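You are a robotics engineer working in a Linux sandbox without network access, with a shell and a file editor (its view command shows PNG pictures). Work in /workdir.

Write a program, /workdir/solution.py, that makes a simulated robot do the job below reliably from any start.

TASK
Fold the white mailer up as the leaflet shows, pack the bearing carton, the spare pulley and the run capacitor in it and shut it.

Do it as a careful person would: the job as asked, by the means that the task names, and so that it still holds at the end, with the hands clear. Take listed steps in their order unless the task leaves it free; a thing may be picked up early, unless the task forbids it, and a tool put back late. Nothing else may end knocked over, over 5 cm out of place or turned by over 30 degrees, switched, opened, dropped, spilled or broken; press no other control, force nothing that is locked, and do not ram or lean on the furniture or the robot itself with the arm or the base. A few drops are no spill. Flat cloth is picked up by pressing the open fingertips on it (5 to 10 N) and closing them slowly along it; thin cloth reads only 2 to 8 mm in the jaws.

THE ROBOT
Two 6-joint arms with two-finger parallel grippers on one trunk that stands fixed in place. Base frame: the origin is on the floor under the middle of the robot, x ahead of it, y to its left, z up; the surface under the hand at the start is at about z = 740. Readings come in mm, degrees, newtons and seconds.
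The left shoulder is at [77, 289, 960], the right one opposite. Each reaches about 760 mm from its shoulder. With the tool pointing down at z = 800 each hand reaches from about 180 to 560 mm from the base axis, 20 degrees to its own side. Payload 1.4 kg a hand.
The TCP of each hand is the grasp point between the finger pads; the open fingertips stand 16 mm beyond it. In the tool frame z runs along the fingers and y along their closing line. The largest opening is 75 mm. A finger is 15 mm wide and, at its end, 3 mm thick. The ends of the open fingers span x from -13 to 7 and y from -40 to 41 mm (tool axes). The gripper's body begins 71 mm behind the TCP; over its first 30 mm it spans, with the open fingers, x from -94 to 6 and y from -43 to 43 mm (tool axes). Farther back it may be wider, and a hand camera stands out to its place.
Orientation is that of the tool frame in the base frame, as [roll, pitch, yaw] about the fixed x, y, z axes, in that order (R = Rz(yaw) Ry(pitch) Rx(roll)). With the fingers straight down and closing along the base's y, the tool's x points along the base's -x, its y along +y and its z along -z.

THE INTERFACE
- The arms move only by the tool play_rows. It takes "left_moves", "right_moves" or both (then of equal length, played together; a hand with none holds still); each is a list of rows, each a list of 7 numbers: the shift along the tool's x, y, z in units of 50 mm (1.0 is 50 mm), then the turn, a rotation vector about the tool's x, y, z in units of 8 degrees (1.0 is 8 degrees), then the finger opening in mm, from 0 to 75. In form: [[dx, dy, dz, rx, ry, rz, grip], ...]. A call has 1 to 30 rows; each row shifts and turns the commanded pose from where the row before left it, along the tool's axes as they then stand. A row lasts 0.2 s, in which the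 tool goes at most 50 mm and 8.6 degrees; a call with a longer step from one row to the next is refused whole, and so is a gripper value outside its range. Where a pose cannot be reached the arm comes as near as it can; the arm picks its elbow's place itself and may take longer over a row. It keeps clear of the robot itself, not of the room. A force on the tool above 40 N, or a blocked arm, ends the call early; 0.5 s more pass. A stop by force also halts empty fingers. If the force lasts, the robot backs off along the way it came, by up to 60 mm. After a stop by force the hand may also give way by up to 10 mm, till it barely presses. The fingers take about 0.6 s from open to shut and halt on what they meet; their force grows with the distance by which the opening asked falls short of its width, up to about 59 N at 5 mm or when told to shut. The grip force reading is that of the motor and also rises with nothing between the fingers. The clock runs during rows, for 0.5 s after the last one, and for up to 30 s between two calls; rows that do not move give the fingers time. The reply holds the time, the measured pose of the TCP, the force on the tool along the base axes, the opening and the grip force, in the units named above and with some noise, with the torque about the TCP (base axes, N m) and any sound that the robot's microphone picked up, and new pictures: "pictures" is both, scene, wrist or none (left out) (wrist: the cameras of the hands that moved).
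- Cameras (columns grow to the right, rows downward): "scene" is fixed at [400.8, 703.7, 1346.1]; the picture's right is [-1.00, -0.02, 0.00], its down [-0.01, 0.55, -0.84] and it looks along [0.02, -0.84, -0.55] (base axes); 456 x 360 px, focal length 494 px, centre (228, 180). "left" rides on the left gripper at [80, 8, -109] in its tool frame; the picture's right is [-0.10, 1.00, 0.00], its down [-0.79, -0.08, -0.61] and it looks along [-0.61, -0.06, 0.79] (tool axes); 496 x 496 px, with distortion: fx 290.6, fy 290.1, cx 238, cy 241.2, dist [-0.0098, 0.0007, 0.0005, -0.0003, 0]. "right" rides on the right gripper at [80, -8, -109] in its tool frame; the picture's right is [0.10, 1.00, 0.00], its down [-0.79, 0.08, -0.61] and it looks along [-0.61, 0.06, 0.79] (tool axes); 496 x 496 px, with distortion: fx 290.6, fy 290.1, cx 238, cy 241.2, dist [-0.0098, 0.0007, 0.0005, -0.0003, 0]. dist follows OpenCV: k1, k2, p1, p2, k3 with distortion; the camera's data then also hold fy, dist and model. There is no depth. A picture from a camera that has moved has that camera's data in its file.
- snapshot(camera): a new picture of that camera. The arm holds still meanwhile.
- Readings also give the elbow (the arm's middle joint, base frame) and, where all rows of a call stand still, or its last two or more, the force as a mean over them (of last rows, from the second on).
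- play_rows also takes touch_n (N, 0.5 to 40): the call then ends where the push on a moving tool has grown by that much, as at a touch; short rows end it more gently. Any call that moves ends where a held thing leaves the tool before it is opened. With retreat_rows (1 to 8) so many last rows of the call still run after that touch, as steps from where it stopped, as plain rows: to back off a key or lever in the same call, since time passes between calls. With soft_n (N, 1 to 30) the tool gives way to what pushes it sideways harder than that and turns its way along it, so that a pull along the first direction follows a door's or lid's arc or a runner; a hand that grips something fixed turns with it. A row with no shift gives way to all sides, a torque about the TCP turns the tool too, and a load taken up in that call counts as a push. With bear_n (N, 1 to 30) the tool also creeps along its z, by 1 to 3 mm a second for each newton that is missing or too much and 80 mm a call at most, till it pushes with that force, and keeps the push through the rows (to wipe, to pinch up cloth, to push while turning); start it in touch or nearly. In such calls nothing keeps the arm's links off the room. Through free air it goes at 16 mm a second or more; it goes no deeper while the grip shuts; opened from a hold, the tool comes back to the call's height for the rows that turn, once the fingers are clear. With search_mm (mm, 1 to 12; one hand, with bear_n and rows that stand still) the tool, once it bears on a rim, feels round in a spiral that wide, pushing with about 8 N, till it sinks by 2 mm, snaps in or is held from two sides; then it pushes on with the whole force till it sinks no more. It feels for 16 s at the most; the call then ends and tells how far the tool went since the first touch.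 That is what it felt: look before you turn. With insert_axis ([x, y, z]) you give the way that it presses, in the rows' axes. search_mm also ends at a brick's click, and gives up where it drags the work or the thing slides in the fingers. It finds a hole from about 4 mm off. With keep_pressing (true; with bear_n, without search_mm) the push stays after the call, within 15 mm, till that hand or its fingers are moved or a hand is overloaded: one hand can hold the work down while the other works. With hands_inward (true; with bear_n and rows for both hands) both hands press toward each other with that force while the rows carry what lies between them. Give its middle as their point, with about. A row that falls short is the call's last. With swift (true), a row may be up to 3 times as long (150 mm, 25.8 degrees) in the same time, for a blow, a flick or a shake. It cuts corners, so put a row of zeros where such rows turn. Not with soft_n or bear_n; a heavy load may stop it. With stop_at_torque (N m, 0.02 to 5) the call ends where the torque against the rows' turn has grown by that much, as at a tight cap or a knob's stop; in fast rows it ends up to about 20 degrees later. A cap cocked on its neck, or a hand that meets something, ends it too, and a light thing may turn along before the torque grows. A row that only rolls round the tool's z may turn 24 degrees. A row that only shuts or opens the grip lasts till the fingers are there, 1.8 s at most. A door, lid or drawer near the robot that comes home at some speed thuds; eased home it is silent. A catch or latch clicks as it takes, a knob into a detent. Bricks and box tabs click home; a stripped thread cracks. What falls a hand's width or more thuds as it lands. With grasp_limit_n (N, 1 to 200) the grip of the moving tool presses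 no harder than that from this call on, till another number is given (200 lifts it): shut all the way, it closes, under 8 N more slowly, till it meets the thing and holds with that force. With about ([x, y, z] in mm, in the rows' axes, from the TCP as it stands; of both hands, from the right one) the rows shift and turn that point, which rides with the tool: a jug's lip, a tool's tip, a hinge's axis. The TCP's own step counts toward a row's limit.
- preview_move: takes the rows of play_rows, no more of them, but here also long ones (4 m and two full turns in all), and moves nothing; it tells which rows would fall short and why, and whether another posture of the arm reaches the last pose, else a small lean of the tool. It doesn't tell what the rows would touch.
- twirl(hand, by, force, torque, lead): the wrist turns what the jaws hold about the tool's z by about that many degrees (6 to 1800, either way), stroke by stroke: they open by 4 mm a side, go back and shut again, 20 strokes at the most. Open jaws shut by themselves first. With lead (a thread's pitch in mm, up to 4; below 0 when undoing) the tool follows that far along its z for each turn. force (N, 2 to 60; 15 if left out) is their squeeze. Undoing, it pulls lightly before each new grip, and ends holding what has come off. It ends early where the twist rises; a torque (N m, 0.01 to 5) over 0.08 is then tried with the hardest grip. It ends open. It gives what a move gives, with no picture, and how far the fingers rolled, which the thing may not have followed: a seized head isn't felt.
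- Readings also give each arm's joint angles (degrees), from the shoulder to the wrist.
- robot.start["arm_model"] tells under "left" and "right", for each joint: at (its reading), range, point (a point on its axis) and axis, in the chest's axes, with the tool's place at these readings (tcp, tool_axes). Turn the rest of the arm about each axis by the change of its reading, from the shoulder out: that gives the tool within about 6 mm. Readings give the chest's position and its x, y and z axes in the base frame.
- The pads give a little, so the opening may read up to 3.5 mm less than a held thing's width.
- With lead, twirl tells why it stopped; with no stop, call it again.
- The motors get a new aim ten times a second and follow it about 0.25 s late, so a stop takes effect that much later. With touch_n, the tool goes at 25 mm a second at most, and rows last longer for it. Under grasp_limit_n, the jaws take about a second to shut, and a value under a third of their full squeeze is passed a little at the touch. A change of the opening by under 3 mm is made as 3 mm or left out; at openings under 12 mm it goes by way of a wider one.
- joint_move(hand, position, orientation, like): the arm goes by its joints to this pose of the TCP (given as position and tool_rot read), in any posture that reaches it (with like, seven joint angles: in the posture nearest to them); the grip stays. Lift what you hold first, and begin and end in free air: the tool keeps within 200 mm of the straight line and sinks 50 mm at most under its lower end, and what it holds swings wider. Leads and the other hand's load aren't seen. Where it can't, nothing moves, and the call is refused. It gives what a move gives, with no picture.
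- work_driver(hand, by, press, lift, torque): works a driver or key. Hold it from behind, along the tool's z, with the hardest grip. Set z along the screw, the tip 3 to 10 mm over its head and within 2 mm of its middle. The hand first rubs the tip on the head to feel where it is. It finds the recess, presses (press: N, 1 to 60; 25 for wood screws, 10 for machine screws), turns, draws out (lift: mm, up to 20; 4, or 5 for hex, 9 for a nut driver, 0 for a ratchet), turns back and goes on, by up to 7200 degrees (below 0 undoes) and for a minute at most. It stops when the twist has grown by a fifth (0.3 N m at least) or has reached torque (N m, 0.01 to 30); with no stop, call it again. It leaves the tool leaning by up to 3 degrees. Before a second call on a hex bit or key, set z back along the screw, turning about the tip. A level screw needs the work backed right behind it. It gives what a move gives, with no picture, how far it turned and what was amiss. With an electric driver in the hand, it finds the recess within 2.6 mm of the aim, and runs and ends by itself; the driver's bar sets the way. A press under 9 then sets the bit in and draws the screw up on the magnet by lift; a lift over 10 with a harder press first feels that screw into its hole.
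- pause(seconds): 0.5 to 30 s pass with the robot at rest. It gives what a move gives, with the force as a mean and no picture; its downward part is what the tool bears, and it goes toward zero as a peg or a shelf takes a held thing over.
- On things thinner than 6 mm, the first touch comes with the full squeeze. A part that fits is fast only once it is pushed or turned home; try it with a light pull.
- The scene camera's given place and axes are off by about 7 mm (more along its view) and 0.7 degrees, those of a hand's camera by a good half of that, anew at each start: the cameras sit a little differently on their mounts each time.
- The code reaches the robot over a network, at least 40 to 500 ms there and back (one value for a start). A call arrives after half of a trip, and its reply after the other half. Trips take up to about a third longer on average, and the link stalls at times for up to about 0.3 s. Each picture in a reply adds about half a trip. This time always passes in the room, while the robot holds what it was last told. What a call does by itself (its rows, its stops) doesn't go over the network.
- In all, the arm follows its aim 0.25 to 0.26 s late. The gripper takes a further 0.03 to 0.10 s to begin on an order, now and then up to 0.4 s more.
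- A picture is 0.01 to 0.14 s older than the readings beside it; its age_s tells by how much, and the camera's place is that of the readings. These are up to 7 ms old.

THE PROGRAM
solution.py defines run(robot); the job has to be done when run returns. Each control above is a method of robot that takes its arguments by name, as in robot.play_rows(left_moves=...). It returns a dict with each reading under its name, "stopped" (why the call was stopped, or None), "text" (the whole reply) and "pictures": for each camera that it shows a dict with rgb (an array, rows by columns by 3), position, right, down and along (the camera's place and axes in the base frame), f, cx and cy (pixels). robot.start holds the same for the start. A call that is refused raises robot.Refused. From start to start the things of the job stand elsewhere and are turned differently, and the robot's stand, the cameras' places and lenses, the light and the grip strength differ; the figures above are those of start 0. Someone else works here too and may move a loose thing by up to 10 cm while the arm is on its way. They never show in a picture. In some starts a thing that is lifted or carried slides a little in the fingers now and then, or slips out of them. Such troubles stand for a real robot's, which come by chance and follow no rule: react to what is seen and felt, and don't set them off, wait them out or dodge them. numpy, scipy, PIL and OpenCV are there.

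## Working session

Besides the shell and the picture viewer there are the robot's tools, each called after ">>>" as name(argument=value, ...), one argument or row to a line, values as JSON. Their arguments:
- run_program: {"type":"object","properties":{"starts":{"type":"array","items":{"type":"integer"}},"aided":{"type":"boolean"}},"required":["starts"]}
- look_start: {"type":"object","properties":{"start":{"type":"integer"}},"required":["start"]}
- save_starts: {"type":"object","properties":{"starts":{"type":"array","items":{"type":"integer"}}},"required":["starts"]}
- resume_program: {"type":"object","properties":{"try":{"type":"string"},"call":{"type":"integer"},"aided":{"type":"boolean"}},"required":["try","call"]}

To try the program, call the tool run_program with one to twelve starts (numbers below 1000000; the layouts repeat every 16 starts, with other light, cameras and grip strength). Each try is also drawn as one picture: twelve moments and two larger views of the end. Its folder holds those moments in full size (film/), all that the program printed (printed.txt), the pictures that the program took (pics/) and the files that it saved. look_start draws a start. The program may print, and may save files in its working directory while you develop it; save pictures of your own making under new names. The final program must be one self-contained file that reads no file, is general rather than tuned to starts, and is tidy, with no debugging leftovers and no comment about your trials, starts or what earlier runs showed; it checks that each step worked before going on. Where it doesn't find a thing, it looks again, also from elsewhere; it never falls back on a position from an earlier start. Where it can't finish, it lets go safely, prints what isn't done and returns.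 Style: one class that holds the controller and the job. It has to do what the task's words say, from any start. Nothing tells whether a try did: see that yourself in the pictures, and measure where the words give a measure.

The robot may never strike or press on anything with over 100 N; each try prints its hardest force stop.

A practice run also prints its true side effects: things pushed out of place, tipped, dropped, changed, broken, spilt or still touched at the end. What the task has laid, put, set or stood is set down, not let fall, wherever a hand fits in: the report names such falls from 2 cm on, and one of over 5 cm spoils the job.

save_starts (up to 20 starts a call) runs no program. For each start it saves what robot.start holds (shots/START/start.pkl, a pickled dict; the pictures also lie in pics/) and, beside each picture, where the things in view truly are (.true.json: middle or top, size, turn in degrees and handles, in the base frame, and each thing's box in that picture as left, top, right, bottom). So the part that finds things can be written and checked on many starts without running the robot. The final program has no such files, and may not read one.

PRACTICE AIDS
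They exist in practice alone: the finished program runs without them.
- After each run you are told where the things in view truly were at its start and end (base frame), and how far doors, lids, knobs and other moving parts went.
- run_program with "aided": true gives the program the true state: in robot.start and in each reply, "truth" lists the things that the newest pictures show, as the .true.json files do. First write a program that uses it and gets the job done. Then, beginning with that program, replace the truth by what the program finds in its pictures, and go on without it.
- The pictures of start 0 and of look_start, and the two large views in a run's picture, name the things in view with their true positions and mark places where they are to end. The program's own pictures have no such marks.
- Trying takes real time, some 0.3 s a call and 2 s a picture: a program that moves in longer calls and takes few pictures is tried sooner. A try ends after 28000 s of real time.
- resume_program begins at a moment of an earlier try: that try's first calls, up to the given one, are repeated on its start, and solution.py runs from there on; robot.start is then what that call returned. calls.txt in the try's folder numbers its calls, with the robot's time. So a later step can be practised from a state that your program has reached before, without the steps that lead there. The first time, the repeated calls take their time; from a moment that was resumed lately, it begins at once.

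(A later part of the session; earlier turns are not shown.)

```bash
cd /workdir; cat p/ctl.py
```

```text
class Stuck(Exception):
    """A step could not be done."""


class MailerJob:
    """The controller of both arms and the job that they do."""

    def __init__(self, robot):
        self.robot = robot
        self.reply = robot.start
        self.random = np.random.default_rng(0)
        self.error = {hand: ERROR_MEAN.copy() for hand in HANDS}
        self.command = {hand: self.read_pose(hand) for hand in HANDS}
        self.key = {hand: self.here(hand, OPEN) for hand in HANDS}
        self.squeezing = dict.fromkeys(HANDS, False)
        self.clicks = 0
        self.mount = {}
        for hand in HANDS:
            (p, R), picture = self.read_pose(hand), robot.start['pictures'][hand]
            self.mount[hand] = (picture['position'] - p) @ R, R.T @ camera_axes(picture)
        self.scene = robot.start['pictures']['scene']['position'], camera_axes(robot.start['pictures']['scene'])
        self.tint = dict.fromkeys([*HANDS, 'scene'], 0.03)
        self.shape, self.doubt = dict(FLAT), dict.fromkeys(FLAT, 0.0)
        self.room, self.blocks = None, {}
        self.watching, self.seen_from = dict.fromkeys(HANDS), dict.fromkeys(HANDS)
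        self.latched, self.packed, self.cramped = [], set(), []

    # ------------------------------------------------------------ readings

    def read_pose(self, hand):
        R = Rotation.from_euler('xyz', self.reply[f'{hand}_tool_rot'], degrees=True).as_matrix()
        return np.array(self.reply[f'{hand}_position'], float), R

    def read_joints(self, hand):
        return joints(hand, *self.read_pose(hand))[0]

    def here(self, hand, grip=None):
        """Where the hand truly is, as a waypoint."""
        p, R = true_pose(hand, self.read_joints(hand), self.error[hand])
        return Key(p, R, self.key[hand].grip if grip is None else grip, ZERO, TIP, {})

    def gap(self, hand):
        return self.reply[f'{hand}_finger_gap']

    def place(self):
        return {name: self.shape[name] for name in PLACE}

    def spot(self):
        return np.array([self.shape[name] for name in PLACE])

    def shaped(self, change):
        return {**self.shape, **change}

    def on(self, panel, point, change={}):
        """A point of a panel, given as in the flat blank, in the base frame."""
        R, t = frame(self.shaped(change), panel)
        return R @ point + t

    # ------------------------------------------------------------ moving

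    def aim(self, hand, key):
        """The joint angles to command for a waypoint, and the degrees of room that the joints have left."""
        rest, stretch = reading_for(hand, key.p, key.R, self.error[hand])
        q = rest + give(hand, rest, key.force, key.at) if key.force.any() else rest
        aimed = chain(hand, q)
        body = (block_gaps(np.array([aimed.p + aimed.R @ CAMERA, aimed.wrist, aimed.forearm]), *PLANK) - (34, 58, 58)).min()
        room = min((np.minimum(q, rest) - JOINT_LOW).min(), (JOINT_HIGH - np.maximum(q, rest)).min())
        return np.clip(q, JOINT_LOW, JOINT_HIGH), min(room, stretch / 2, (q[2] + 68) / 2, body / 2)

    def rows(self, hand, path):
        """Rows for play_rows along a path, and the waypoint that each one heads for."""
        rows, heads = [], []
        p, R = self.command[hand]
        for i, key in enumerate(path):
            goal = chain(hand, self.aim(hand, key)[0])
            w = turn_of(R.T @ goal.R)
            count = int(np.ceil(max(1, np.linalg.norm(goal.p - p) / 48, np.linalg.norm(w) / 8.4)))
            shift, w = (goal.p - p) / count, w / count
            grip = 0 if self.squeezing[hand] else np.clip(key.grip, 0, OPEN)
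            for _ in range(count):
                rows.append([float(v) for v in (*(R.T @ shift / 50), *(w / 8), grip)])
                p, R = p + shift, R @ turn(w)
                heads.append((i, p, R))
        return rows, heads

    def call(self, control, **arguments):
        try:
            self.reply = {**self.reply, **getattr(self.robot, control)(**arguments)}
        except self.robot.Refused as refusal:
            raise Stuck(f'{control} was refused: {refusal}') from None
        self.clicks += sum(heard.count('click') for heard in re.findall('heard:.*', self.reply['text']))

    def anchor(self, hand):
        """Give the arm an aim that is known exactly: the pose that it has."""
        self.command[hand] = self.read_pose(hand)
        self.key[hand] = self.here(hand)
        try:
            self.call('joint_move', hand=hand, position=self.reply[f'{hand}_position'],
                      orientation=self.reply[f'{hand}_tool_rot'], like=self.reply[f'{hand}_joint angles'])
        except Stuck:
            pass

    def recover(self, hand):
        """A stop makes both arms drop their aims; take them up again, and let the other hand push as before."""
        other, key = OTHER[hand], self.key[OTHER[hand]]
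        self.anchor(hand)
        self.command[other] = self.read_pose(other)
        if key.force.any():
            rows, heads = self.rows(other, between([self.here(other), key], 8))
            self.call('play_rows', **{f'{other}_moves': rows[:30]})
            self.command[other] = self.read_pose(other) if self.reply['stopped'] else heads[:30][-1][1:]

    def play(self, hand, path, again=0, **options):
        """Follow a path, going on `again` times after a stop, and then passing over what is out of reach.

        Returns False where a force or the arm's reach ended it.
        """
        rows, heads = self.rows(hand, path)
        self.watching[hand] = None
        for first in range(0, len(rows), 30):
            part = heads[first:first + 30]
            self.call('play_rows', **{f'{hand}_moves': rows[first:first + 30]}, **options)
            self.key[hand], self.command[hand] = path[part[-1][0]], part[-1][1:]
            text = self.reply['text']
            if self.reply['stopped'] or 'out of reach' in text:
                self.recover(hand)
                row = re.search(r'(?:in|can:) row (\d+)', text)
                again -= 0.2 if 'left the tool' in text else 1
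                if not row or again <= -1:
                    return False
                rest = path[part[min(int(row[1]), len(part)) - 1][0]:]
                return self.play(hand, rest[3 * ('out of reach' in text):] or rest[-1:], again, **options)
        return True

    def move(self, hand, keys, step=8, hold=0, **options):
        """Go through waypoints in straight lines, and stay for some rows at the last."""
        path = between([self.key[hand], *keys], step)
        return self.play(hand, path + path[-1:] * hold, **options)

    def squeeze(self, hand, force):
        """Shut the jaws and keep them squeezing; returns the opening at which they halt."""
        self.squeezing[hand] = True
        self.play(hand, [self.key[hand]], grasp_limit_n=force)
        self.play(hand, [self.key[hand]] * 2)
        self.key[hand] = self.key[hand]._replace(grip=self.gap(hand))
        return self.gap(hand)

    def let_go(self, hand, keys, **options):
        """Stop squeezing, and go through waypoints."""
        self.squeezing[hand] = False
        return self.move(hand, keys, again=2, **options)

    # ------------------------------------------------------------ planning

    def arm(self, hand):
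        return arm_balls(hand, self.key[hand].p, self.key[hand].R, self.key[hand].grip)

    def clearance(self, hand, key, other, touch=()):
        """The least gap between the arm and anything that it is not meant to touch; `other` is the other arm."""
        balls = arm_balls(hand, key.p, key.R, key.grip)
        if self.squeezing[hand] and key.grip > 30:
            balls = np.vstack([balls, (*key.p + 10 * key.R[:, 2], 34)])
        points, radii = balls[:, :3], balls[:, 3]
        card = panel_gaps(self.shaped(key.change), points) - radii
        table = points[:, 2] - radii - TABLE
        touch = (*touch, *key.touch)
        for name in touch:
            if name == 'table' or name in INDEX:
                (table if name == 'table' else card[INDEX[name]])[:FINGERS] = 99
        gaps = [card.min(), table.min(), (block_gaps(points, *PLANK) - radii).min() - 8]
        gaps += [(block_gaps(points, *block) - radii).min() for name, block in self.blocks.items() if name not in touch]
        return min(*gaps, (cdist(points, other[:, :3]) - radii[:, None] - other[:, 3]).min(initial=999) - 25)

    def plan(self, move, tries=90, other=NOTHING):
        """The best free values of a move: their cost, the room that they leave, and the values themselves."""
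        hand, (low, liked, high) = move.hand, np.array(move.ranges, float).T

        def judge(flip, values):
            keys = move.make(flip, *values)
            rooms = np.array([self.aim(hand, key)[1] for key in keys])
            gaps = np.array([self.clearance(hand, key, other, move.touch) for key in keys])
            cost = np.sum(np.maximum(7 - rooms, 0) ** 2) + np.sum(np.maximum(12 - gaps, 0) ** 2) / 4
            cost += 8 * np.sum(np.maximum(2 - rooms, 0) ** 2 + np.maximum(2 - gaps, 0) ** 2)
            cost += 30 * np.sum(((values - liked) / (high - low + 1e-9)) ** 2)
            return cost, min(rooms.min(), gaps.min() + 4), (flip, *values)

        def improved(best, spreads):
            for spread in spreads:
                if best[0] > 1:
                    flip, *values = best[2]
                    step = self.random.normal(0, spread, len(low)) * (high - low) * (self.random.random(len(low)) < 0.7)
                    best = min(best, judge(flip, np.clip(values + step, low, high)))
            return best

        found = [judge(flip, liked) for flip in move.flips] + [judge(hint[0], np.array(hint[1:])) for hint in move.hints]
        if min(found)[0] > 1:
            found = [improved(best, np.geomspace(0.6, 0.2, tries // 3)) for best in sorted(found)[:4]]
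        return improved(min(found), np.geomspace(0.25, 0.02, tries))

    def choose(self, move, avoid=NOTHING):
        """The best values of a move, clear of the other arm; raises Stuck where none leave room."""
        other = np.vstack([self.arm(OTHER[move.hand]), avoid])
        best = self.plan(move, other=other)
        if best[1] < 2:
            best = min(best, self.plan(move, 300, other))
        if best[1] < 0:
            if move.touch:
                self.cramped.append((move, self.spot()))
            raise Stuck(f'the {move.hand} hand has no room')
        return best[2]

    def easiest(self, build):
        """For the hand that can do a move more easily: the cost, the room, and the move with its best values."""
        (cost, room, values), move = min((self.plan(move, 45), move) for move in map(build, HANDS))
        return cost, room, move._replace(hints=[values])

    def make_way(self, move):
        """Take the other hand out of the way of a move."""
        values = move.hints[0] if move.hints else self.plan(move, 45)[2]
        self.watch(OTHER[move.hand], np.vstack([arm_balls(move.hand, *key[:3])[FINGERS:] for key in move.make(*values)]))
        return move._replace(hints=[values])

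    def easier(self, build):
        return self.make_way(self.easiest(build)[2])

    def route(self, hand, goal):
        """A path through free air to a waypoint, by the joints."""
        def key_of(q):
            return goal._replace(force=ZERO, change={}, touch=(), **dict(zip('pR', true_pose(hand, q, self.error[hand]))))

        def line(a, b, step):
            count = int(np.abs((b - a) * (1.3, 1.3, 1, .7, .6, .4)).max() / step) + 1
            return [a + (b - a) * t for t in np.arange(1, count + 1) / count]

        other = self.arm(OTHER[hand])
        ends = [self.aim(hand, key._replace(force=ZERO))[0] for key in (self.key[hand], goal)]
        tight = [self.clearance(hand, key_of(q), other) - 2 for q in ends]

        def free(a, b):
            for q in line(a, b, 2.5):
                need = min(15, *(gap + np.abs(q - end).max() * 0.7 for gap, end in zip(tight, ends)))
                if self.clearance(hand, key_of(q), other) < need:
                    return False
            return True

        trees = [[(ends[0],)], [(ends[1],)]]
        nodes = ends if free(*ends) else None
        for attempt in range(600):
            if nodes is not None:
                break
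            grown, far = trees[attempt % 2], trees[1 - attempt % 2]
            branch = grown[self.random.integers(len(grown))]
            step = self.random.normal(0, 1, 6) * (12, 12, 12, 18, 18, 25) + (0, -8, -4, 4, 0, 0) + (far[0][0] - branch[-1]) * 0.2
            q = np.clip(branch[-1] + step, JOINT_LOW + (60, 30, 12, 6, 20, 6), JOINT_HIGH - (60, 6, 6, 6, 20, 6))
            if free(branch[-1], q):
                grown.append((*branch, q))
                near = min(far, key=lambda other: np.abs(other[-1] - q).sum())
                if free(q, near[-1]):
                    nodes = [*grown[-1], *near[::-1]][::1 - 2 * (attempt % 2)]
        if nodes is None:
            raise Stuck(f'the {hand} hand finds no free way')
        path, i = [], 0
        while i < len(nodes) - 1:
            j = next(j for j in range(len(nodes) - 1, i, -1) if j == i + 1 or free(nodes[i], nodes[j]))
            path += [key_of(q) for q in line(nodes[i], nodes[j], 3.5)]
            i = j
        return path

    def travel(self, hand, goal):
        for _ in range(3):
            if self.play(hand, self.route(hand, goal)):
                return
            self.move(hand, [backed(self.key[hand], 15, 15)])
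        raise Stuck(f'the {hand} arm is stopped on its way')
```

```bash
cd /workdir; sed -n 1,400p p/job.py
```

```text
    # ------------------------------------------------------------ folding a flap that lies on the table

    def pinch_key(self, flap, flips, spot, pitch, r, z, roll, grip, press=0.0, share=0.0):
        """The jaws astride a crease: the inner fingertip r beyond it and z over the table, rolled inward.

        That finger presses the parent panel down; the outer one bears a share of the force.
        """
        panel = PANELS[flap]
        R, t = frame(self.shape, 'floor')
        (flip, side), out = flips, R @ panel.out
        crease = R @ (panel.hinge + side * spot * np.abs(cross(panel.out, UP))) + t - UP * CARD / 2
        tool = turn(cross(out, UP) * roll) @ axes(-UP, flip * out) @ turn(EY * pitch)
        tip = np.array([-3 - 7 * np.clip(pitch / 5, -1, 1), -flip * (grip / 2 + 3 * np.clip(roll / 10, 0, 1)), 16])
        key = key_at(crease + out * r + UP * z, tool, grip, -UP * press, tip)
        return key._replace(at=tip * (1, 1 - 2 * share, 1))

    def pinching(self, hand, flap):
        def make(flip, spot, pitch, top):
            return [self.pinch_key(flap, flip, spot, pitch, *pose) for pose in (
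                (-20, 75, 2, OPEN), (-10, 3, -2, OPEN, 20), (-15, 3, 48, 55, 20), (-55, 3, 2, OPEN, 20), (-55, 3, top, 12, 20))]

        spots = (28, 35, 60) if flap == 'front' else (78, 85, 92)
        flips = [(flip, side) for flip in (1, -1) for side in (1, -1)[:1 + (flap == 'front')]]
        return Move(hand, make, [spots, (-25, 0, 25), (36, 48, 48)], ('table', *PANELS), flips)

    def prise(self, hand, key, length, angle):
        """Pinch a low flap's edge against the anchored finger and roll the hand, which bends it up."""
        edge, height = length * cos(angle) + 1.5 * sin(angle), length * sin(angle)
        anchor, start, top = OPEN - edge - 4.5, np.interp(angle, (5, 15), (-2.3, 2)), 20 if angle < 3 else 48
        self.move(hand, [key(-anchor, height + 25, start, OPEN), key(-anchor, 4, start, OPEN),
                         key(-anchor, 3, start, OPEN, 20, 0.125 * (angle < 7))], hold=1)
        gap = self.squeeze(hand, 14)
        if gap > edge - 8:
            anchor, rise = max(gap - edge, 0), height - gap * sin(start)
            gaps = np.arange(5, gap + 0.1, 0.5)

            def rolled(a):
                reach = np.hypot(gaps * cos(a) - rise * sin(a) - anchor, gaps * sin(a) + rise * cos(a))
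                return key(-anchor, 3, a, gaps[np.abs(reach - length).argmin()], 20)

            self.move(hand, [rolled(a) for a in (*np.linspace(start, top, 7)[1:], top, *np.linspace(top, min(top, 25), 4))])
            start = 20
        self.let_go(hand, [key(-anchor, 3, start, OPEN, 20), key(-anchor, 6, start / 2, OPEN), key(-20, 75, 2, OPEN)])

    def close_over(self, hand, key, length, angle, top):
        """With one finger anchored, draw a raised flap up and over with the other, while the hand rolls up to an angle.

        The flap's edge sticks on the pad until it meets it steeply, so at first the hand rolls along with it.
        """
        anchor = min(OPEN - length * cos(angle) - 1.5 * sin(angle) - 4, length + 3)
        goal = min(163, 90 + top + asin((anchor * cos(top) - 3) / length) if anchor > 25 else 128)
        self.move(hand, [key(-anchor, length * sin(angle) + 20, 2, OPEN), key(-anchor, 4, 2, OPEN),
                         key(-anchor, 3, 2, OPEN, 20)], hold=1)
        rolls, keys = np.linspace(2, top, 9), []
        bends = np.minimum(asin(sin(angle) + anchor / length * sin(rolls)), max(angle, 65))
        for roll, b in (*zip(rolls, bends), *((top, b) for b in np.linspace(bends[-1], goal - top, 7)[1:])):
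            beyond = length * cos(b) + 1.5 * sin(b) if b < 90 else (1.5 + anchor * sin(roll) * cos(b)) / sin(b)
            keys.append(key(-anchor, 3, roll, min(OPEN, anchor * cos(roll) + beyond + 1.5 * sin(roll)), 20))
        self.move(hand, keys, hold=2, grasp_limit_n=20)
        self.let_go(hand, [key(-anchor, 3, top - 10, max(45, keys[-1].grip), 20), key(-anchor, 3, 10, OPEN, 20),
                           key(-anchor, 6, 2, OPEN), key(-anchor, 75, 2, OPEN), key(-20, 75, 2, OPEN)])

    def fold_lying(self, flap):
        """Bend a flap whose parent lies on the table farther up."""
        if flap != 'front':
            self.settle(EARS)
        elif self.easiest(lambda hand: self.pinching(hand, flap))[1] < 3:
            self.settle(FRONT)
        panel, move = PANELS[flap], self.easier(lambda hand: self.pinching(hand, flap))
        length = ((panel.outline - panel.hinge[:2]) @ panel.out[:2]).max()
        *stance, top = self.approach(move, flap)
        key, angle = partial(self.pinch_key, flap, *stance), max(self.shape[flap], 0)
        self.expect({flap: angle + 12 if angle < 27 else min(angle + 25, 82)}, 15)
        if angle < 27:
            self.prise(move.hand, key, length, angle)
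        else:
            self.close_over(move.hand, key, length, angle, top)
        self.observe(move.hand, flap)

    # ------------------------------------------------------------ holding the card by its faces

    def grip_key(self, panel, point, come, flip, grip, change={}, force=ZERO):
        """The fingertips on both faces of a panel; `come` is the side that they come from, as an angle in the blank."""
        R, t = frame(self.shaped(change), panel)
        return key_at(R @ (*point, 0) + t, axes(-R @ (cos(come), sin(come), 0), flip * R[:, 2]), grip, force, TIP, change)

    def take(self, move, *needed, thickness=CARD):
        """Shut the jaws on a panel at a move's second waypoint; returns the waypoints from that one on."""
        first, *keys = move.make(*self.approach(move, *needed))
        self.expect({}, 0)
        self.move(move.hand, [keys[0]._replace(grip=first.grip, force=ZERO)], hold=1)
        if not max(0.8, thickness - 4) < self.squeeze(move.hand, 200) < thickness + 3:
            raise Stuck(f'the {move.hand} hand did not catch the card')
        return keys

    def leave(self, hand, opening=40):
        """Let a panel go and draw the hand back."""
        key = self.key[hand]._replace(grip=opening, force=ZERO)
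        self.let_go(hand, [self.key[hand]._replace(force=ZERO), key, key, backed(key, 55)], step=15)
        self.expect({}, 0)

    def overbending(self, hand):
        def make(flip, spot, slant, depth, ahead):
            keys = [self.grip_key('front', (spot, depth - 121.6), slant - 90, flip, 3, {'front': a}, -UP * push)
                    for a, push in np.linspace((self.shape['front'] + ahead, 1), (160, 3), 8)]
            aside = keys[0].R[:, 1] * flip * max(0, 63 * sin(ahead) - 27)
            astride = keys[0]._replace(p=keys[0].p - aside, grip=OPEN, force=ZERO, change={})
            return [backed(astride, 50), astride, *keys]

        return Move(hand, make, [(-60, 0, 60), (-50, 0, 50), (20, 30, 32), (0, 5, 42)], ('front',))

    def raise_front(self):
        """Prise the front wall up; once the fingers fit round it, overbend it so that it springs back upright."""
        _, room, move = self.easiest(self.overbending) if self.shape['front'] > 19 else (0, 0, None)
        if room < 2:
            if self.shape['front'] < 60:
                return self.fold_lying('front')
            self.settle(EARS)
            move = self.easiest(self.overbending)[2]
        move = self.make_way(move)
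        hand, (_, astride, *keys) = move.hand, move.make(*self.approach(move, 'front'))
        self.expect({'front': 75, 'left front ear': -5, 'right front ear': -5, **self.place()}, 15)
        self.move(hand, [astride], hold=1)
        self.move(hand, keys[:1], grasp_limit_n=200)
        if not 0.8 < self.squeeze(hand, 200) < 9:
            raise Stuck('the front wall was not caught')
        self.move(hand, keys[1:], hold=2)
        self.move(hand, [key for key in keys[::-1] if key.change['front'] > 78])
        self.leave(hand)
        self.observe(hand, 'front')

    def lifting(self, hand, goals):
        s, ear = SIDE[hand], f'{hand} back ear'

        def make(flip, slant, end, goal):
            start = self.shape['back'] * (1 - self.shape['tipped']), self.shape[ear], 3
            keys = [self.grip_key(ear, (s * (120 - slant / 12), 82 + slant / 6), 90 - s * (90 - slant), flip, 3,
                                  {'back': a, ear: e, 'tipped': 0}, -UP * push)
                    for a, e, push in np.linspace(start, (goal, end, 4), 7)]
            return [backed(keys[0], 55)._replace(grip=48, change={}), *keys]

        return Move(hand, make, [(-20, 0.8 * self.shape['back'] + 10, 80), (76, 86, 90), goals], (ear,))

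    def tilt_back(self):
        """Turn the back wall up by one of its folded ears, so far that the lid's weight does not tip the mailer over."""
        self.settle(EARS)
        if self.shape['back'] <= 34 or self.shape['tipped']:
            self.bend_back(self.easier(self.tilting))

    def tilting(self, hand):
        return self.lifting(hand, (70 if self.shape['back'] < 20 else 88, 95, 95))

    def bend_back(self, move):
        hand, keys = move.hand, self.take(move, *move.touch)
        self.move(hand, keys[1:], hold=2)
        self.move(hand, [key for key in keys[::-1] if key.change['back'] > 0.45 * keys[-1].change['back']], again=2)
        self.expect({**keys[-1].change, 'back': 40}, 12)
        self.leave(hand)
        self.expect({'back': 36, **self.place()}, 14)
        self.observe(hand, 'back', *move.touch)

    def raise_back(self, hand):
        """Turn the tilted back wall upright by its ear, and keep holding it."""
        keys = self.take(self.make_way(self.lifting(hand, (90, 90, 90))), 'back', f'{hand} back ear')
        self.move(hand, keys[1:], hold=2)
        self.expect(keys[-1].change, 6)
        self.steady(hand)

    def holding_front(self, hand):
        s = SIDE[hand]

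        def make(flip, spot, slant):
            first, held = (self.grip_key('front', (s * spot, -97), s * slant - 90, flip, *rest)
                           for rest in ((48,), (3, {'front': 86}, -UP * 8)))
            return [backed(first, 55), first, held]

        return Move(hand, make, [(20, 55, 65), (-10, 25, 50)], ('front',))

    def steady(self, hand, press=8.0, **change):
        """With the hand that holds the mailer, press it down, and tilt it or lean its back wall."""
        key, (R0, t0), (R1, t1) = self.key[hand], frame(self.shape, 'back'), frame(self.shaped(change), 'back')
        self.move(hand, [key._replace(p=R1 @ R0.T @ (key.p - t0) + t1, R=R1 @ R0.T @ key.R, force=-UP * press)], hold=1)
        self.shape.update(change)

    def sliding(self, hand, place):
        def make(flip, spot, slant):
            keys = [self.grip_key('front', (spot, -97), slant - 90, flip, 3, dict(zip(PLACE, p), front=self.shape['front'] + 2))
                    for p in np.linspace(self.spot(), place, 5)]
            return [backed(keys[0], 55)._replace(grip=48), *keys]

        return Move(hand, make, [(-60, 0, 60), (-45, 0, 45)], ('front',))

    def slide(self, place):
        """Slide the mailer to another place by its front wall or, where that does not stand, with a fingertip on it."""
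        if self.shape['front'] < 60 or self.shape['tipped']:
            panel = 'back' if self.shape['tipped'] else 'floor'
            goal = self.on(panel, (*PANELS[panel].outline.mean(0), CARD / 2), dict(zip(PLACE, place)))
            hand = self.draw_along(self.easier(lambda hand: self.dragging(hand, panel, goal)))
        else:
            move = self.easier(lambda hand: self.sliding(hand, place))
            hand = move.hand
            self.move(hand, self.take(move, 'front')[1:], step=10, hold=2)
            self.leave(hand)
        self.expect(dict(zip(PLACE, place)), 12)
        self.observe(hand)

    def way_gaps(self, stage, places, points):
        """Gaps (places by points) that the mailer leaves on its way to each place, and there the fingers beside it."""
        cells = grid(UP * (TABLE + 8), np.eye(3), 400, 5)
        card = panel_gaps(self.shaped(dict.fromkeys(PLACE, 0.0)), cells.reshape(-1, 3)).min(0).reshape(cells.shape[:2])
        busy = np.minimum(card, np.hypot(np.abs(cells[..., 0]) - stage.spot[0], cells[..., 1] - stage.spot[1]) - 25)
        gaps = []
        for t in np.linspace(1, 0.125, 8):
            x, y, yaw = (t * places + (1 - t) * self.spot()).T[..., None]
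            local = (points @ (1, 1j, 0) - x - 1j * y) * np.exp(-1j * np.radians(yaw))
            gaps.append(look_up(card if t < 1 else busy, np.stack([local.real, local.imag], -1) / 5 + 80, 999) + 8 * (t < 1))
        return np.min(gaps, 0)

    def work_place(self, stage):
        """The best place for a stage of the work, which may be the present one, and the parts that are in the way."""
        room, here = self.room, self.spot()
        places = np.vstack([here, np.mgrid[300:450:8, -330:300:15, -168:-40:4].reshape(3, -1).T])
        if self.shape['front'] < 60 or self.shape['tipped']:
            places[:, 2] = here[2]
        misses = np.array([places, places * (1, -1, -1) - (0, 0, 180)]) - stage.place
        misses[..., [0, 2]] -= misses[..., [2, 1]] * stage.skew
        cost = np.sum((misses / stage.slack) ** 2, 2).min(0)
        cost[1:] += 2.5 + np.linalg.norm((places[1:] - here) * (1, 1, 3), axis=1) / 250

        def in_room(points):
            spots = places[:, :2] @ (1, 1j) + np.exp(1j * np.radians(places[:, 2])) * (np.array(points) @ (1, 1j))[:, None]
            spots = (spots - room.origin @ (1, 1j, 0)) / (room.R[:, 0] @ (1, 1j, 0))
            return spots.real, spots.imag

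        Rs, ts = frames(self.shaped(dict.fromkeys(PLACE, 0.0)))
        corners = np.vstack([panel.outline @ R[:, :2].T + t for R, t, panel in zip(Rs, ts, PANELS.values())])
        corners = corners[cv2.convexHull(corners[:, :2].astype('f4'), returnPoints=False).ravel()]
        x, y = in_room(corners[:, :2])
        y = y - 0.2 * (corners[:, 2:] - TABLE)
        x[:, 0] = y[:, 0] = 0
        wrist = in_room([(stage.wrist, 0)])
        beyond = [x - room.right, np.minimum(y - room.back - 2, np.maximum(x - room.board + 20, y - room.back - 150)),
                  room.front - in_room(PANELS['floor'].outline)[1], (wrist[0] + 45 - room.right) / 2, (wrist[1] + 35 - room.back) / 2]
        cost += sum(np.maximum(distance.max(0) / 4, 0) ** 2 for distance in beyond)
        parts = [part for part in PARTS if part in self.blocks]
        hit = self.way_gaps(stage, places, np.reshape([self.blocks[part][0] for part in parts], (-1, 3))) < 40
        cost += 3 * hit.sum(1)

        def shun(place):
            cost[np.linalg.norm((places - place) * (1, 1, 2.5), axis=1) < 20] += 15

        for _, place in self.cramped:
            shun(place)
        for _ in range(25):
            place, in_way = places[cost.argmin()], [part for part, hits in zip(parts, hit[cost.argmin()]) if hits]
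            if self.suits(place, in_way):
                break
            shun(place)
        return place, in_way

    def suits(self, place, cleared):
        """Whether the moves that have lacked room would have it at a place, once some parts are out of the way."""
        shape, blocks = self.shape, self.blocks
        self.shape, self.blocks = self.shaped(dict(zip(PLACE, place))), {name: blocks[name] for name in blocks if name not in cleared}
        moves = [move for move, _ in self.cramped if all(name in self.blocks for name in move.touch if name in PARTS)]
        roomy = all(self.plan(move, 45)[1] > 2 for move in moves[-2:])
        self.shape, self.blocks = shape, blocks
        return roomy

    def settle(self, stage):
        """See to it that the mailer lies level where the hands can do a stage of the work, with no part in their way."""
        for _ in range(8):
            self.search()
            place, in_way = self.work_place(stage)
            _, room, move = self.easiest(self.tilting) if self.shape['tipped'] else (0, 0, None)
            if room > 1:
                self.bend_back(self.make_way(move))
            elif not self.clear_way(stage, place, in_way):
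                if np.allclose(place, self.spot()):
                    return
                self.slide(place)

    def clear_way(self, stage, place, in_way):
        """Draw a part out of the mailer's way or, while the lid is still flat, a far one nearer; returns whether one was."""
        reaches = {part: reach(self.blocks[part][0]) for part in PARTS if part in self.blocks}
        for part in sorted(reaches, key=reaches.get):
            if part in in_way or (stage is EARS and self.shape['back'] < 10 and reaches[part] > 645):
                spots = [spot for spot in self.free_spots(part, stage, place) if part in in_way or reach(spot) < reaches[part] - 30]
                if any(self.drag(part, spot, 0) for spot in spots[:3]):
                    return True
        return False

    # ------------------------------------------------------------ ears, wings and side walls

    def sweeping(self, hand, flap):
        panel, wing = PANELS[flap], 'wing' in flap
        heights, leans, reach = ((178, 192, 205), (20, 55, 90), 175) if wing else ((-100, -92, -85), (-20, 10, 70), 150)

        def make(flip, height, lean, nod):
            R, t = frame(self.shape, panel.parent)
            out, inward, up = R @ panel.out, R[:, 2], R[:, 1] * np.sign(height)
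            hinge = R @ (panel.hinge + EY * height) + t
            tool = axes(inward * sin(nod) - (up * cos(lean) + out * sin(lean)) * cos(nod), flip * inward)

            def key(angle, radius, grip, push):
                force = (inward * cos(angle) - out * sin(angle)) * push
                return key_at(hinge + (out * cos(angle) + inward * sin(angle)) * radius, tool, grip, force,
                              TIP + EY * flip * grip / 2, {flap: max(self.shape[flap], angle + 10)})

            start = np.clip(self.shape[flap], -35, 70) - 42
            keys = [key(a, 40, OPEN, np.clip(a / 80, 0, 1.3)) for a in np.linspace(start, 118, 7)]
            shut, wide = key(reach, 36, 36 * sin(reach) + 6, 0)._replace(touch=(panel.parent,)), key(125, 42, OPEN, 0)
            return [backed(keys[0], 50), *keys, shut, wide, backed(wide, 60)._replace(change={flap: 95})]

        return Move(hand, make, [heights, leans, (-25, 0, 25)], (flap,))

    def fold_round(self, hand, flap):
        """While the other hand holds its parent, sweep a standing flap round with one finger and squeeze it flat."""
        holder = OTHER[hand]
        keys = self.take(self.make_way(self.holding_lid(holder, 0) if 'wing' in flap else self.holding_front(holder)))
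        self.move(holder, keys[1:], hold=1)
        self.expect(keys[-1].change, 4)
        self.observe(hand)
        move = self.sweeping(hand, flap)
        first, *keys, wide, last = move.make(*self.choose(move))
        self.travel(hand, first)
        self.expect({flap: 85}, 30)
        self.move(hand, keys, hold=3, grasp_limit_n=200)
        self.move(hand, [wide, last])
        self.leave(holder)
        self.watch(hand)
        self.observe(holder, flap)

    def rolling(self, hand):
        s, (outer, top, inner, *ears) = SIDE[hand], (f'{hand} {part}' for part in SIDE_PARTS)

        def bent(wall, bend):
            return {outer: wall, top: bend / 2, inner: bend / 2, **dict.fromkeys(ears, 90)}

        def make(flip, spot, low_lean, low_pitch, pitch):
            floor, centre = frame(self.shape, 'floor')

            def key(point, lean, nod, grip, change, force=ZERO):
                tool = axes(floor @ (-s * sin(lean) * cos(nod), sin(nod), -cos(lean) * cos(nod)),
                            floor @ (flip * s * cos(lean), 0, -flip * sin(lean)))
                return key_at(point, tool, grip, force, TIP - EY * flip * (grip / 2 + 1.5), change)

            keys = [key(floor @ (s * x, spot, z) + centre, low_lean, low_pitch, 0, {'tilt': s * 8})
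                    for x, z in ((255, 25), (238, 8), (204, 8))]
            for wall, bend, push in ((25, 10, 0.5), (50, 20, 1), (85, 20, 2)):
                R, t = frame(self.shaped(bent(wall, bend)), inner)
                keys.append(key(R @ (s * 203, spot, -3) + t, low_lean, low_pitch, 0, bent(wall, bend), R[:, 2] * push))
            for x, z, low, bend, push in ((66, 88, 38, 35, 3), (52, 72, 34, 80, 3), (64, 62, 34, 95, 6), (52, 52, 32, 110, 4),
                                          (62, 36, 30, 140, 4), (71, 25, 25, 160, 3)):
                lean = np.degrees(np.arctan2(z - low, 95 - x))
                keys.append(key(floor @ (s * x, spot, z) + centre, lean, pitch + (low_pitch - pitch) * lean / 60,
                                np.hypot(z - low, 95 - x) - 1.5, bent(90, bend), -UP * push - floor[:, 0] * s * 2 * (lean > 0)))
            keys += [key(floor @ (s * x, spot, z) + centre, 0, pitch, grip, bent(90, 180), -UP * push)
                     for x, z, grip, push in ((83.5, 25, 10, 2), (83.5, 25, 10, 10), (72, 25, 34, 0), (60, 90, 60, 0))]
            return keys + [key(floor @ (s * 72, spot, z) + centre, 55, low_pitch, 0, bent(90, 180), -UP * push)
                           for z, push in ((88, 0), (63, 13))]

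        spots = (-20, 0, 20) if self.latched else (24, 34, 40)
        return Move(hand, make, [spots, (49, 53, 65), (-10, 20, 55), (0, 28, 55)], (outer, top, inner, 'table', *ears))

    def roll_side(self, hand):
        """While the other hand holds the mailer, get a finger under a side flap, and push it up and over the ears.

        The first time, the back wall leans back meanwhile, so that the flap does not jam under the edge of its ear,
        and the finger pushes near the back, in line with the holding hand, so that the mailer does not swing round.
        """
        s, holder, move = SIDE[hand], OTHER[hand], self.rolling(hand)
        self.observe(hand)
        keys, upright = move.make(*self.choose(move)), self.shape['back']
        self.travel(hand, keys[0])
        self.expect({f'{hand} outer': 45, f'{hand} top': 25, f'{hand} inner': 25}, 30)
        self.steady(holder, 3, tilt=s * 8, back=upright - 6 * (not self.latched))
        self.move(hand, keys[1:3], again=1)
        self.steady(holder, tilt=0.0)
        self.move(hand, keys[3:6], step=5, grasp_limit_n=200)
        outward = frame(self.shape, 'floor')[0][:, 0] * s
        for _ in range(3):
            for i, key in enumerate(keys[6:12]):
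                self.move(hand, [key], hold=1, grasp_limit_n=200)
                if i == 1 and self.shape['back'] != upright:
                    self.steady(holder, back=upright)
            self.seat_tabs(hand, *keys[12:])
            if self.clicks:
                self.latched.append(hand)
                self.clicks = 0
                self.shape.update(keys[-1].change, front=88, back=89)
                self.doubt.update(dict.fromkeys(keys[-1].change, 2))
                return
            self.move(hand, [keys[-2]._replace(p=keys[-2].p + outward * 50),
                             keys[6]._replace(p=keys[6].p + outward * 55, force=ZERO)], step=15)
        raise Stuck(f'the tabs of the {hand} wall do not catch')

    def seat_tabs(self, hand, shut, pressed, wide, above, over, on_top):
        """Squeeze a rolled side wall, stroke it down and press on its top, which makes its tabs click into the floor."""
```

```bash
cd /workdir; sed -n 400,780p p/job.py
```

```text
        """Squeeze a rolled side wall, stroke it down and press on its top, which makes its tabs click into the floor."""
        for _ in range(2):
            self.move(hand, [shut])
            if self.squeeze(hand, 200) < 5.5:
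                self.let_go(hand, [wide, above], step=15)
                raise Stuck(f'the {hand} flap did not roll over')
            self.squeeze(hand, 1)
            self.move(hand, [pressed], hold=4)
            if self.clicks > 1:
                break
            self.let_go(hand, [shut._replace(grip=18)], hold=1)
        self.let_go(hand, [wide, above, over], step=15, grasp_limit_n=200)
        self.move(hand, [on_top], hold=2)
        self.let_go(hand, [over], step=15)

    def holding_side(self, hand):
        def make(flip, spot, pitch):
            floor, centre = frame(self.shape, 'floor')
            key = key_at(floor @ (SIDE[hand] * 90, spot, 32) + centre,
                         axes(floor @ (0, sin(pitch), -cos(pitch)), flip * floor[:, 0]), 9, -UP * 8)
            return [backed(key, 55)._replace(grip=48), key]

        return Move(hand, make, [(-25, -5, 15), (0, 25, 55)], [f'{hand} {part}' for part in SIDE_PARTS])

    def open_ears(self):
        """The sides on which the front ear still stands out over a flat flap."""
        return [side for side in HANDS if self.shape[f'{side} front ear'] < 73 and self.shape[f'{side} outer'] < 25]

    def first_side(self):
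        """Fold a front ear in; once both are, raise the back wall and roll one side wall over the ears."""
        self.settle(WALLS)
        for side in self.open_ears():
            return self.fold_round(side, f'{side} front ear')
        holder = 'right' if self.shape['y'] < 0 else 'left'
        self.raise_back(holder)
        self.roll_side(OTHER[holder])

    def second_side(self):
        """Hold the mailer by its finished side wall and roll the other one."""
        holder = self.latched[0]
        if not self.squeezing[OTHER[holder]]:
            self.settle(WALLS)
            for side in self.open_ears():
                return self.fold_round(side, f'{side} front ear')
            self.watch(OTHER[holder])
        self.take(self.holding_side(holder), thickness=3 * CARD + 1)
        self.steady(holder)
        if self.squeezing[OTHER[holder]]:
            self.leave(OTHER[holder])
        self.watch(OTHER[holder])
        self.roll_side(OTHER[holder])
        self.leave(holder)
        self.expect({'lid': self.shape['lid']}, 6)
        self.observe(OTHER[holder])

    # ------------------------------------------------------------ packing

    def part_key(self, centre, across, pitch, grip):
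        """The jaws on both sides of a part that stands at a point, their tips just over what it stands on."""
        tool = axes(-UP, across) @ turn(-EY * pitch)
        corner = centre + cross(UP, across) * (14 - pitch / 3) + UP * (3.5 + 20 * max(0, -sin(pitch)))
        return key_at(corner, tool, grip, at=TIP + 10 * EX)

    def carrying(self, hand, part):
        half, slot = PARTS[part].half, PARTS[part].slot

        def make(flip, pitch, back):
            centre, R, _ = self.lying(part)
            pick = self.part_key(centre - UP * half[2], R @ turn(UP * flip[0]) @ EX, pitch, OPEN)._replace(touch=(part, 'table'))
            floor, middle = frame(self.shape, 'floor')
            put = self.part_key(floor @ (*slot, CARD / 2) + middle, flip[1] * floor[:, 0], pitch + back, 2 * half[0] + 6)
            put = put._replace(touch=('floor', *PARTS), force=-UP * 2)
            return [backed(pick, 40, 45), pick, backed(pick, 0, 90), backed(put, 0, 85), backed(put, 0, 40), put]

        return Move(hand, make, [(-10, 15, 45), (-12, 0, 12)], flips=[(a, s) for a in PARTS[part].turns for s in (1, -1)])

    def pick_up(self, move, part, least):
        """Shut the jaws on a part, at least so wide, at a move's second waypoint; returns the move's waypoints."""
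        hover, pick, *keys = move.make(*self.approach(move))
        self.expect({}, 0)
        self.move(move.hand, [backed(pick, 10, 25), pick], step=12, hold=1)
        if not least - 6 < self.squeeze(move.hand, 30) < 2 * PARTS[part].half[0] + 3:
            self.let_go(move.hand, [pick, pick, hover], step=15)
            raise Stuck(f'the {part} was not caught')
        return hover, pick, *keys

    def carry(self, move, part):
        """Take a part and set it down in the mailer."""
        hand, width = move.hand, 2 * PARTS[part].half[0]
        hover, pick, lifted, over, _, put = self.pick_up(move, part, width)
        self.move(hand, [lifted._replace(grip=width)], step=15)
        del self.blocks[part]
        try:
            if self.gap(hand) > width - 8:
                self.travel(hand, over._replace(grip=width))
        except Stuck:
            self.move(hand, [lifted, pick._replace(grip=width)])
            self.let_go(hand, [pick, pick, hover], step=15)
            raise
        if self.gap(hand) < width - 8:
            self.let_go(hand, [self.key[hand]._replace(grip=OPEN)], step=15)
            raise Stuck(f'the {part} slipped out')
        self.move(hand, [put], hold=2)
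        if self.gap(hand) > width - 8:
            self.packed.add(part)
        self.let_go(hand, [put._replace(force=ZERO)] * 3 + [over], step=12)
        self.observe(hand)

    def dragging(self, hand, thing, goal):
        """Drawing the middle of a part's or a panel's top to a point."""
        def make(flip, roll, far, near):
            if thing in PANELS:
                top = self.on(thing, (*PANELS[thing].outline.mean(0), CARD / 2))
            else:
                top = self.lying(thing)[0] + UP * PARTS[thing].half[2]
            shift, keys = goal - top, []
            for t in np.linspace(0, 1, 4):
                ahead = unit((top + shift * t - SHOULDER[hand]) * (1, 1, 0))
                lean = far + (near - far) * t
                tool = axes(ahead * sin(lean) - UP * cos(lean), cross(UP, ahead)) @ turn(UP * roll)
                corner = TIP - EX * 10 * np.clip(tool[2, 0] * 4, -1, 1)
                pull = unit(shift) * (1, 1, 0)
                keys.append(key_at(top + shift * t + pull * 8 + UP, tool, 0, -UP * 5 + pull * 2 * (t > 0), corner))
            return [backed(keys[0], 20, 40)._replace(grip=30), *keys, backed(keys[-1], 20, 40)._replace(grip=30)]

        return Move(hand, make, [(-55, 0, 55), (0, 22, 31), (0, 22, 31)], (thing, 'table'), (1,))

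    def draw_along(self, move):
        """Draw a thing along the table with the fingertips pressed on its top; returns the hand that did."""
        hand, keys = move.hand, move.make(*self.approach(move))
        self.expect({}, 0)
        self.move(hand, [backed(keys[1], 0, 8), keys[1]], hold=1)
        start = self.here(hand).p - keys[1].p
        self.move(hand, keys[2:-1], hold=1)
        lag = (keys[-2].p + start - self.here(hand).p) * (1, 1, 0)
        if 6 < np.linalg.norm(lag) < 45:
            self.move(hand, [keys[-2]._replace(p=keys[-2].p + lag)], hold=1)
        self.let_go(hand, [backed(keys[-2]), keys[-1]], step=15)
        return hand

    def fetching(self, hand, part, goal):
        """Taking a part by one end, with the fingers leaning, and sliding it to a point: a far one, or one in the mailer."""
        model = PARTS[part]

        def make(flip, pitch, twist, short):
            centre, R, _ = self.lying(part)
            across = R @ turn(UP * (flip + twist)) @ EX
            pick = self.part_key(centre - UP * model.half[2] + cross(UP, across) * short, across, pitch, opening)
            put = pick._replace(p=pick.p + (goal - centre) * (1, 1, 0))
            return [backed(pick, 20, 65), pick, backed(put, 0, 2)._replace(grip=2 * model.half[0]), put, backed(put, 20, 65)]

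        if part in self.packed:
            opening, ranges = 2 * model.half[0] + 12, [(-5, 15, 35), (-5, 0, 5), (-14, -5, 5)]
            return Move(hand, make, ranges, (part, 'floor', 'table'), (0, 180))
        opening, ranges = OPEN, [(0, 35, 52), (-24, 0, 24), (0, 0, 7 if model.round else model.body[1] - 3)]
        return Move(hand, make, ranges, (part, 'table'), range(0, 360, 45 if model.round else 90))

    def fetch(self, move, part):
        _, _, pulled, put, last = self.pick_up(move, part, 2 * PARTS[part].body[1])
        self.move(move.hand, [pulled], hold=1)
        self.let_go(move.hand, [put, put, last], step=15)
        return move.hand

    def drag(self, part, goal, least=-np.inf):
        """Move a part along the table, with a fingertip or else between the jaws, if there is so much room to."""
        _, room, move = self.easiest(lambda hand: self.dragging(hand, part, goal + UP * PARTS[part].half[2]))
        _, far_room, far_move = self.easiest(lambda hand: self.fetching(hand, part, goal)) if room < 3 else (0, room, None)
        if max(room, far_room) < least:
            return False
        hand = self.draw_along(self.make_way(move)) if room >= far_room else self.fetch(self.make_way(far_move), part)
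        self.blocks[part] = goal, *self.blocks[part][1:]
        self.cramped = [(move, place) for move, place in self.cramped if part not in move.touch]
        self.observe(hand)
        return True

    def lying(self, part):
        if part not in self.blocks:
            raise Stuck(f'the {part} is not where it was')
        return self.blocks[part]

    def free_spots(self, part, stage, place):
        """Spots to which a part can be dragged straight, out of the mailer's way to a place; the handiest first."""
        room, start = self.room, self.lying(part)[0]
        spots = grid(start, room.R, 360, 15).reshape(-1, 3)
        x, y, _ = ((spots - room.origin) @ room.R).T
        spots = spots[(x > room.left + 45) & (x < room.right - 45) & (y > room.front + 42) & (y < room.back - 45)]
        others = np.array([self.blocks[name][0] for name in PARTS if name in self.blocks and name != part] + [ZERO])

        def gaps(points):
            return np.minimum(cdist(points, others).min(1) - 32, panel_gaps(self.shape, points).min(0))

        free = (gaps(spots) > 55) & (self.way_gaps(stage, place[None], spots)[0] > 58) & (np.linalg.norm(spots - start, axis=1) > 25)
        for t in np.linspace(0.1, 0.9, 9):
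            free &= gaps(start + (spots - start) * t) > min(36, gaps(start[None])[0])
        return sorted(spots[free], key=lambda spot: 3 * max(reach(spot), 500) + np.linalg.norm(spot - start))

    def pack(self):
        """Put the nearest part in the mailer, or first draw it to where a hand can take it."""
        def build(hand):
            return self.carrying(hand, part)

        self.settle(LID)
        part = min(sorted(set(PARTS) - self.packed), key=lambda name: reach(self.blocks[name][0]) if name in self.blocks else np.inf)
        block = self.lying(part)
        if panel_gaps(self.shape, block[0][None])[INDEX['floor'], 0] < 14:
            self.packed.add(part)
            del self.blocks[part]
            return
        _, room, move = self.easiest(build)
        if room > 2:
            return self.carry(self.make_way(move), part)
        spots, tried = self.free_spots(part, LID, self.spot()), []
        while spots and len(tried) < 5 and (not tried or min(tried)[0][1] < 3):
            self.blocks[part] = spots[0], *block[1:]
            tried.append((self.easiest(build)[:2], tuple(spots[0])))
            spots = [spot for spot in spots if np.linalg.norm(spot - spots[0]) > 50]
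        self.blocks[part] = block
        if not tried:
            raise Stuck(f'there is no free place for the {part}')
        self.drag(part, np.array(min(tried)[1]))

    def all_inside(self):
        """Look into the mailer, and shift a part that is in the way of the lid's flaps.

        A part that is not seen in it, but is on the table, counts as not packed.
        """
        for _ in range(3):
            seen = self.look_inside()
            if not any(self.shift_inside(part, x, y) for part, (x, y) in seen.items()
                       if abs(x) > 52 or y - PARTS[part].body[1] < -49):
                break
        self.packed = set(seen)
        self.search()
        self.packed = set(PARTS) - set(self.blocks)
        return len(self.packed) == len(PARTS)

    def shift_inside(self, part, x, y):
        """Shift a packed part away from the walls; returns whether there was room to."""
        model = PARTS[part]
        height = CARD / 2 + model.half[2]
        goal = self.on('floor', (np.clip(x, -42, 42), max(y, model.body[1] - 41), height))
        self.blocks[part] = self.on('floor', (x, y, height)), frame(self.shape, 'floor')[0], model.half
        try:
            _, room, move = self.easiest(lambda hand: self.fetching(hand, part, goal))
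            if room > 1:
                self.expect({}, 0)
                self.observe(self.fetch(self.make_way(move), part))
        finally:
            del self.blocks[part]
        return room > 1

    # ------------------------------------------------------------ the lid

    def holding_lid(self, hand, bend):
        """Taking the upright lid by its tuck flap, and bending that forward by an angle."""
        s = SIDE[hand]

        def make(flip, spot, slant, back):
            now = self.shape['lid'], self.shape['tuck']
            keys = [self.grip_key('tuck', (s * spot, 268), 90 - s * slant, flip, 3, {'lid': a, 'tuck': b})
                    for a, b in (np.linspace(now, (back, bend), 6) if bend else [now, (0, 0)])]
            return [backed(keys[0], 55)._replace(grip=48), *keys]

        return Move(hand, make, [(-20, 25, 50), (-30, 20, 90), (0, 3, 10)], ('tuck',))

    def fork_key(self, flip, spot, nod, lid, tuck, far, push, pinch=False):
        """The front finger on the tuck flap, so far from its crease; the rear finger behind the lid, or pinching it."""
        floor, change = frame(self.shape, 'floor')[0], {'lid': lid, 'tuck': tuck}
        on_tuck = self.on('tuck', (spot, 237 + far, -1.5), change)
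        line = (self.on('lid', (spot, 201, -1.5), change) - on_tuck) @ floor
        lean, grip = (np.degrees(np.arctan2(line[2], line[1])), np.linalg.norm(line)) if pinch else (0, OPEN)
        tool = axes(floor @ (sin(nod), sin(lean) * cos(nod), -cos(lean) * cos(nod)), floor @ (0, cos(lean), sin(lean)) * flip)
        force = -UP if pinch else frame(self.shaped(change), 'tuck')[0][:, 2]
        return key_at(on_tuck, tool, grip, force * push, TIP - (8 * np.clip(nod / 10, -1, 1) * flip, flip * grip / 2, 0), change)

    def tucking(self, hand, shut):
        """Pushing the tuck flap down with a fingertip; to shut, also pinching it to the lid, steering it in and pressing."""
        def make(flip, spot, nod):
            lid, tuck = self.shape['lid'], self.shape['tuck']
            upright = self.fork_key(flip, spot, nod, lid, tuck, 35, 0)
            press = [key_at(self.on('lid', (spot, 203, -1.5), {'lid': a}), upright.R, OPEN, -UP * push, upright.at * (1, -1, 1),
                            {'lid': a, 'tuck': 180 - a}) for a, push in ((73, 3), (90, 5), (90, 12))]
            if lid > 70:
                return [backed(press[0], 0, 30), *press, backed(press[-1], 0, 80)]
            give_way = np.clip(72 - tuck, 8, 25)
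            keys = [self.fork_key(flip, spot, nod, lid + give_way * a, tuck + (110 - tuck) * b, 35 if shut else far, push)
                    for a, b, far, push in ((0, 0, 49, 0.5), (0.5, 0.25, 50, 1.5), (0.85, 0.5, 49, 2.5), (1, 0.75, 46, 3), (1, 1, 43, 3))]
            if not shut:
                return [backed(keys[0], 0, 30), *keys, *keys[-2:0:-1], backed(keys[0], 0, 30)]
            keys += [self.fork_key(flip, spot, nod, a, b, 35, 3, True)
                     for a, b in ((max(lid + give_way + 4, 26), 113), (46, 115), (59, 116), (70, 112))]
            return [backed(keys[0], 0, 30), *keys, *press, backed(press[-1], 0, 80)]

        return Move(hand, make, [(-35, 0, 35), (-45, 0, 45)], ('tuck', 'lid'))

    def shut_lid(self):
        """Fold the wings in, bend the tuck flap, and bring the lid down with the flap inside the front wall."""
        self.settle(LID)
        for side in HANDS[::-1]:
            if self.shape[f'{side} wing'] < 86:
                return self.fold_round(side, f'{side} wing')
        if self.shape['tuck'] < 30:
            move = self.easier(lambda hand: self.holding_lid(hand, 90))
            keys = self.take(move, 'lid', 'tuck')
            self.move(move.hand, keys[1:], hold=2)
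            self.move(move.hand, [key for key in keys[::-1] if key.change['tuck'] >= 35])
            self.expect(self.key[move.hand].change, 12)
            self.leave(move.hand)
        else:
            shut = self.shape['tuck'] > 53
            move = self.easier(lambda hand: self.tucking(hand, shut))
            keys = move.make(*self.approach(move, 'lid', *['tuck'] * (self.shape['lid'] <= 70)))
            self.expect({'lid': 80, 'tuck': 90} if shut else {'lid': self.shape['lid'] + 3, 'tuck': self.shape['tuck'] + 10}, 30 if shut else 12)
            for key in keys[1:]:
                self.move(move.hand, [key], hold=1, grasp_limit_n=200)
        self.observe(move.hand, 'lid', *['tuck'] * (self.shape['lid'] <= 70))

    # ------------------------------------------------------------ the job

    def hands_off(self):
        """Let go of whatever is held and draw both hands back from the card."""
        for hand in HANDS:
            if self.squeezing[hand] or self.clearance(hand, self.key[hand], NOTHING) < 5:
                self.leave(hand, max(40, min(OPEN, self.gap(hand) + 10)))
        self.shape['tilt'] = 0.0
        if not self.latched and self.shape['back'] > 60:
            self.expect({'back': 50}, 18)

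    def repeat(self, what, done, step, tries):
        """Do a step until it is seen to be done; after any trouble, let go and look afresh."""
        why, self.cramped, unsure = 'it does not stay', [], False
        for _ in range(tries):
            try:
                if unsure:
                    self.look_afresh()
                    unsure = False
                if done():
                    return
                step()
            except Stuck as trouble:
                why, unsure = trouble, True
                self.trouble(what, trouble)
        if not done():
            raise Stuck(f'could not {what}: {why}')

    def look_afresh(self):
        self.hands_off()
        self.expect(self.place(), 15)
        hand = min(HANDS, key=lambda hand: np.linalg.norm(self.key[hand].p - self.middle()))
        self.watch(OTHER[hand])
        self.go_look(hand, self.middle() + UP * 30, self.random.uniform(15, 40), self.random.uniform(-25, 25), 0, 380)
        self.observe(hand)

    def trouble(self, what, trouble):
        print(f'Trying again to {what}: {trouble}.')

    def work(self):
        self.repeat('raise the front wall', lambda: self.shape['front'] > 82.5, self.raise_front, 22)
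        for side in HANDS:
            self.repeat(f'fold the {side} back ear', lambda: self.shape[f'{side} back ear'] > 79,
                        lambda: self.fold_lying(f'{side} back ear'), 20)
        self.repeat('tilt the back wall up', lambda: self.shape['back'] > 34 and not self.shape['tipped'], self.tilt_back, 7)
        self.repeat('make the first side wall', lambda: len(self.latched) > 0, self.first_side, 11)
        self.repeat('make the second side wall', lambda: len(self.latched) > 1, self.second_side, 7)
        self.repeat('pack the parts', lambda: len(self.packed) == len(PARTS) and self.all_inside(), self.pack, 18)
        self.repeat('shut the lid', lambda: self.shape['lid'] > 85, self.shut_lid, 15)

    def run(self):
        try:
            self.survey()
            self.work()
            print('The mailer is folded, packed and shut.')
        except Stuck as trouble:
            print(f'Not done: {trouble}.  Packed so far: {", ".join(sorted(self.packed)) or "nothing"}; the mailer is not shut.')
        try:
            self.hands_off()
            for hand in HANDS:
                self.watch(hand)
        except Stuck as trouble:
            print(f'The hands are not quite clear: {trouble}.')
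```

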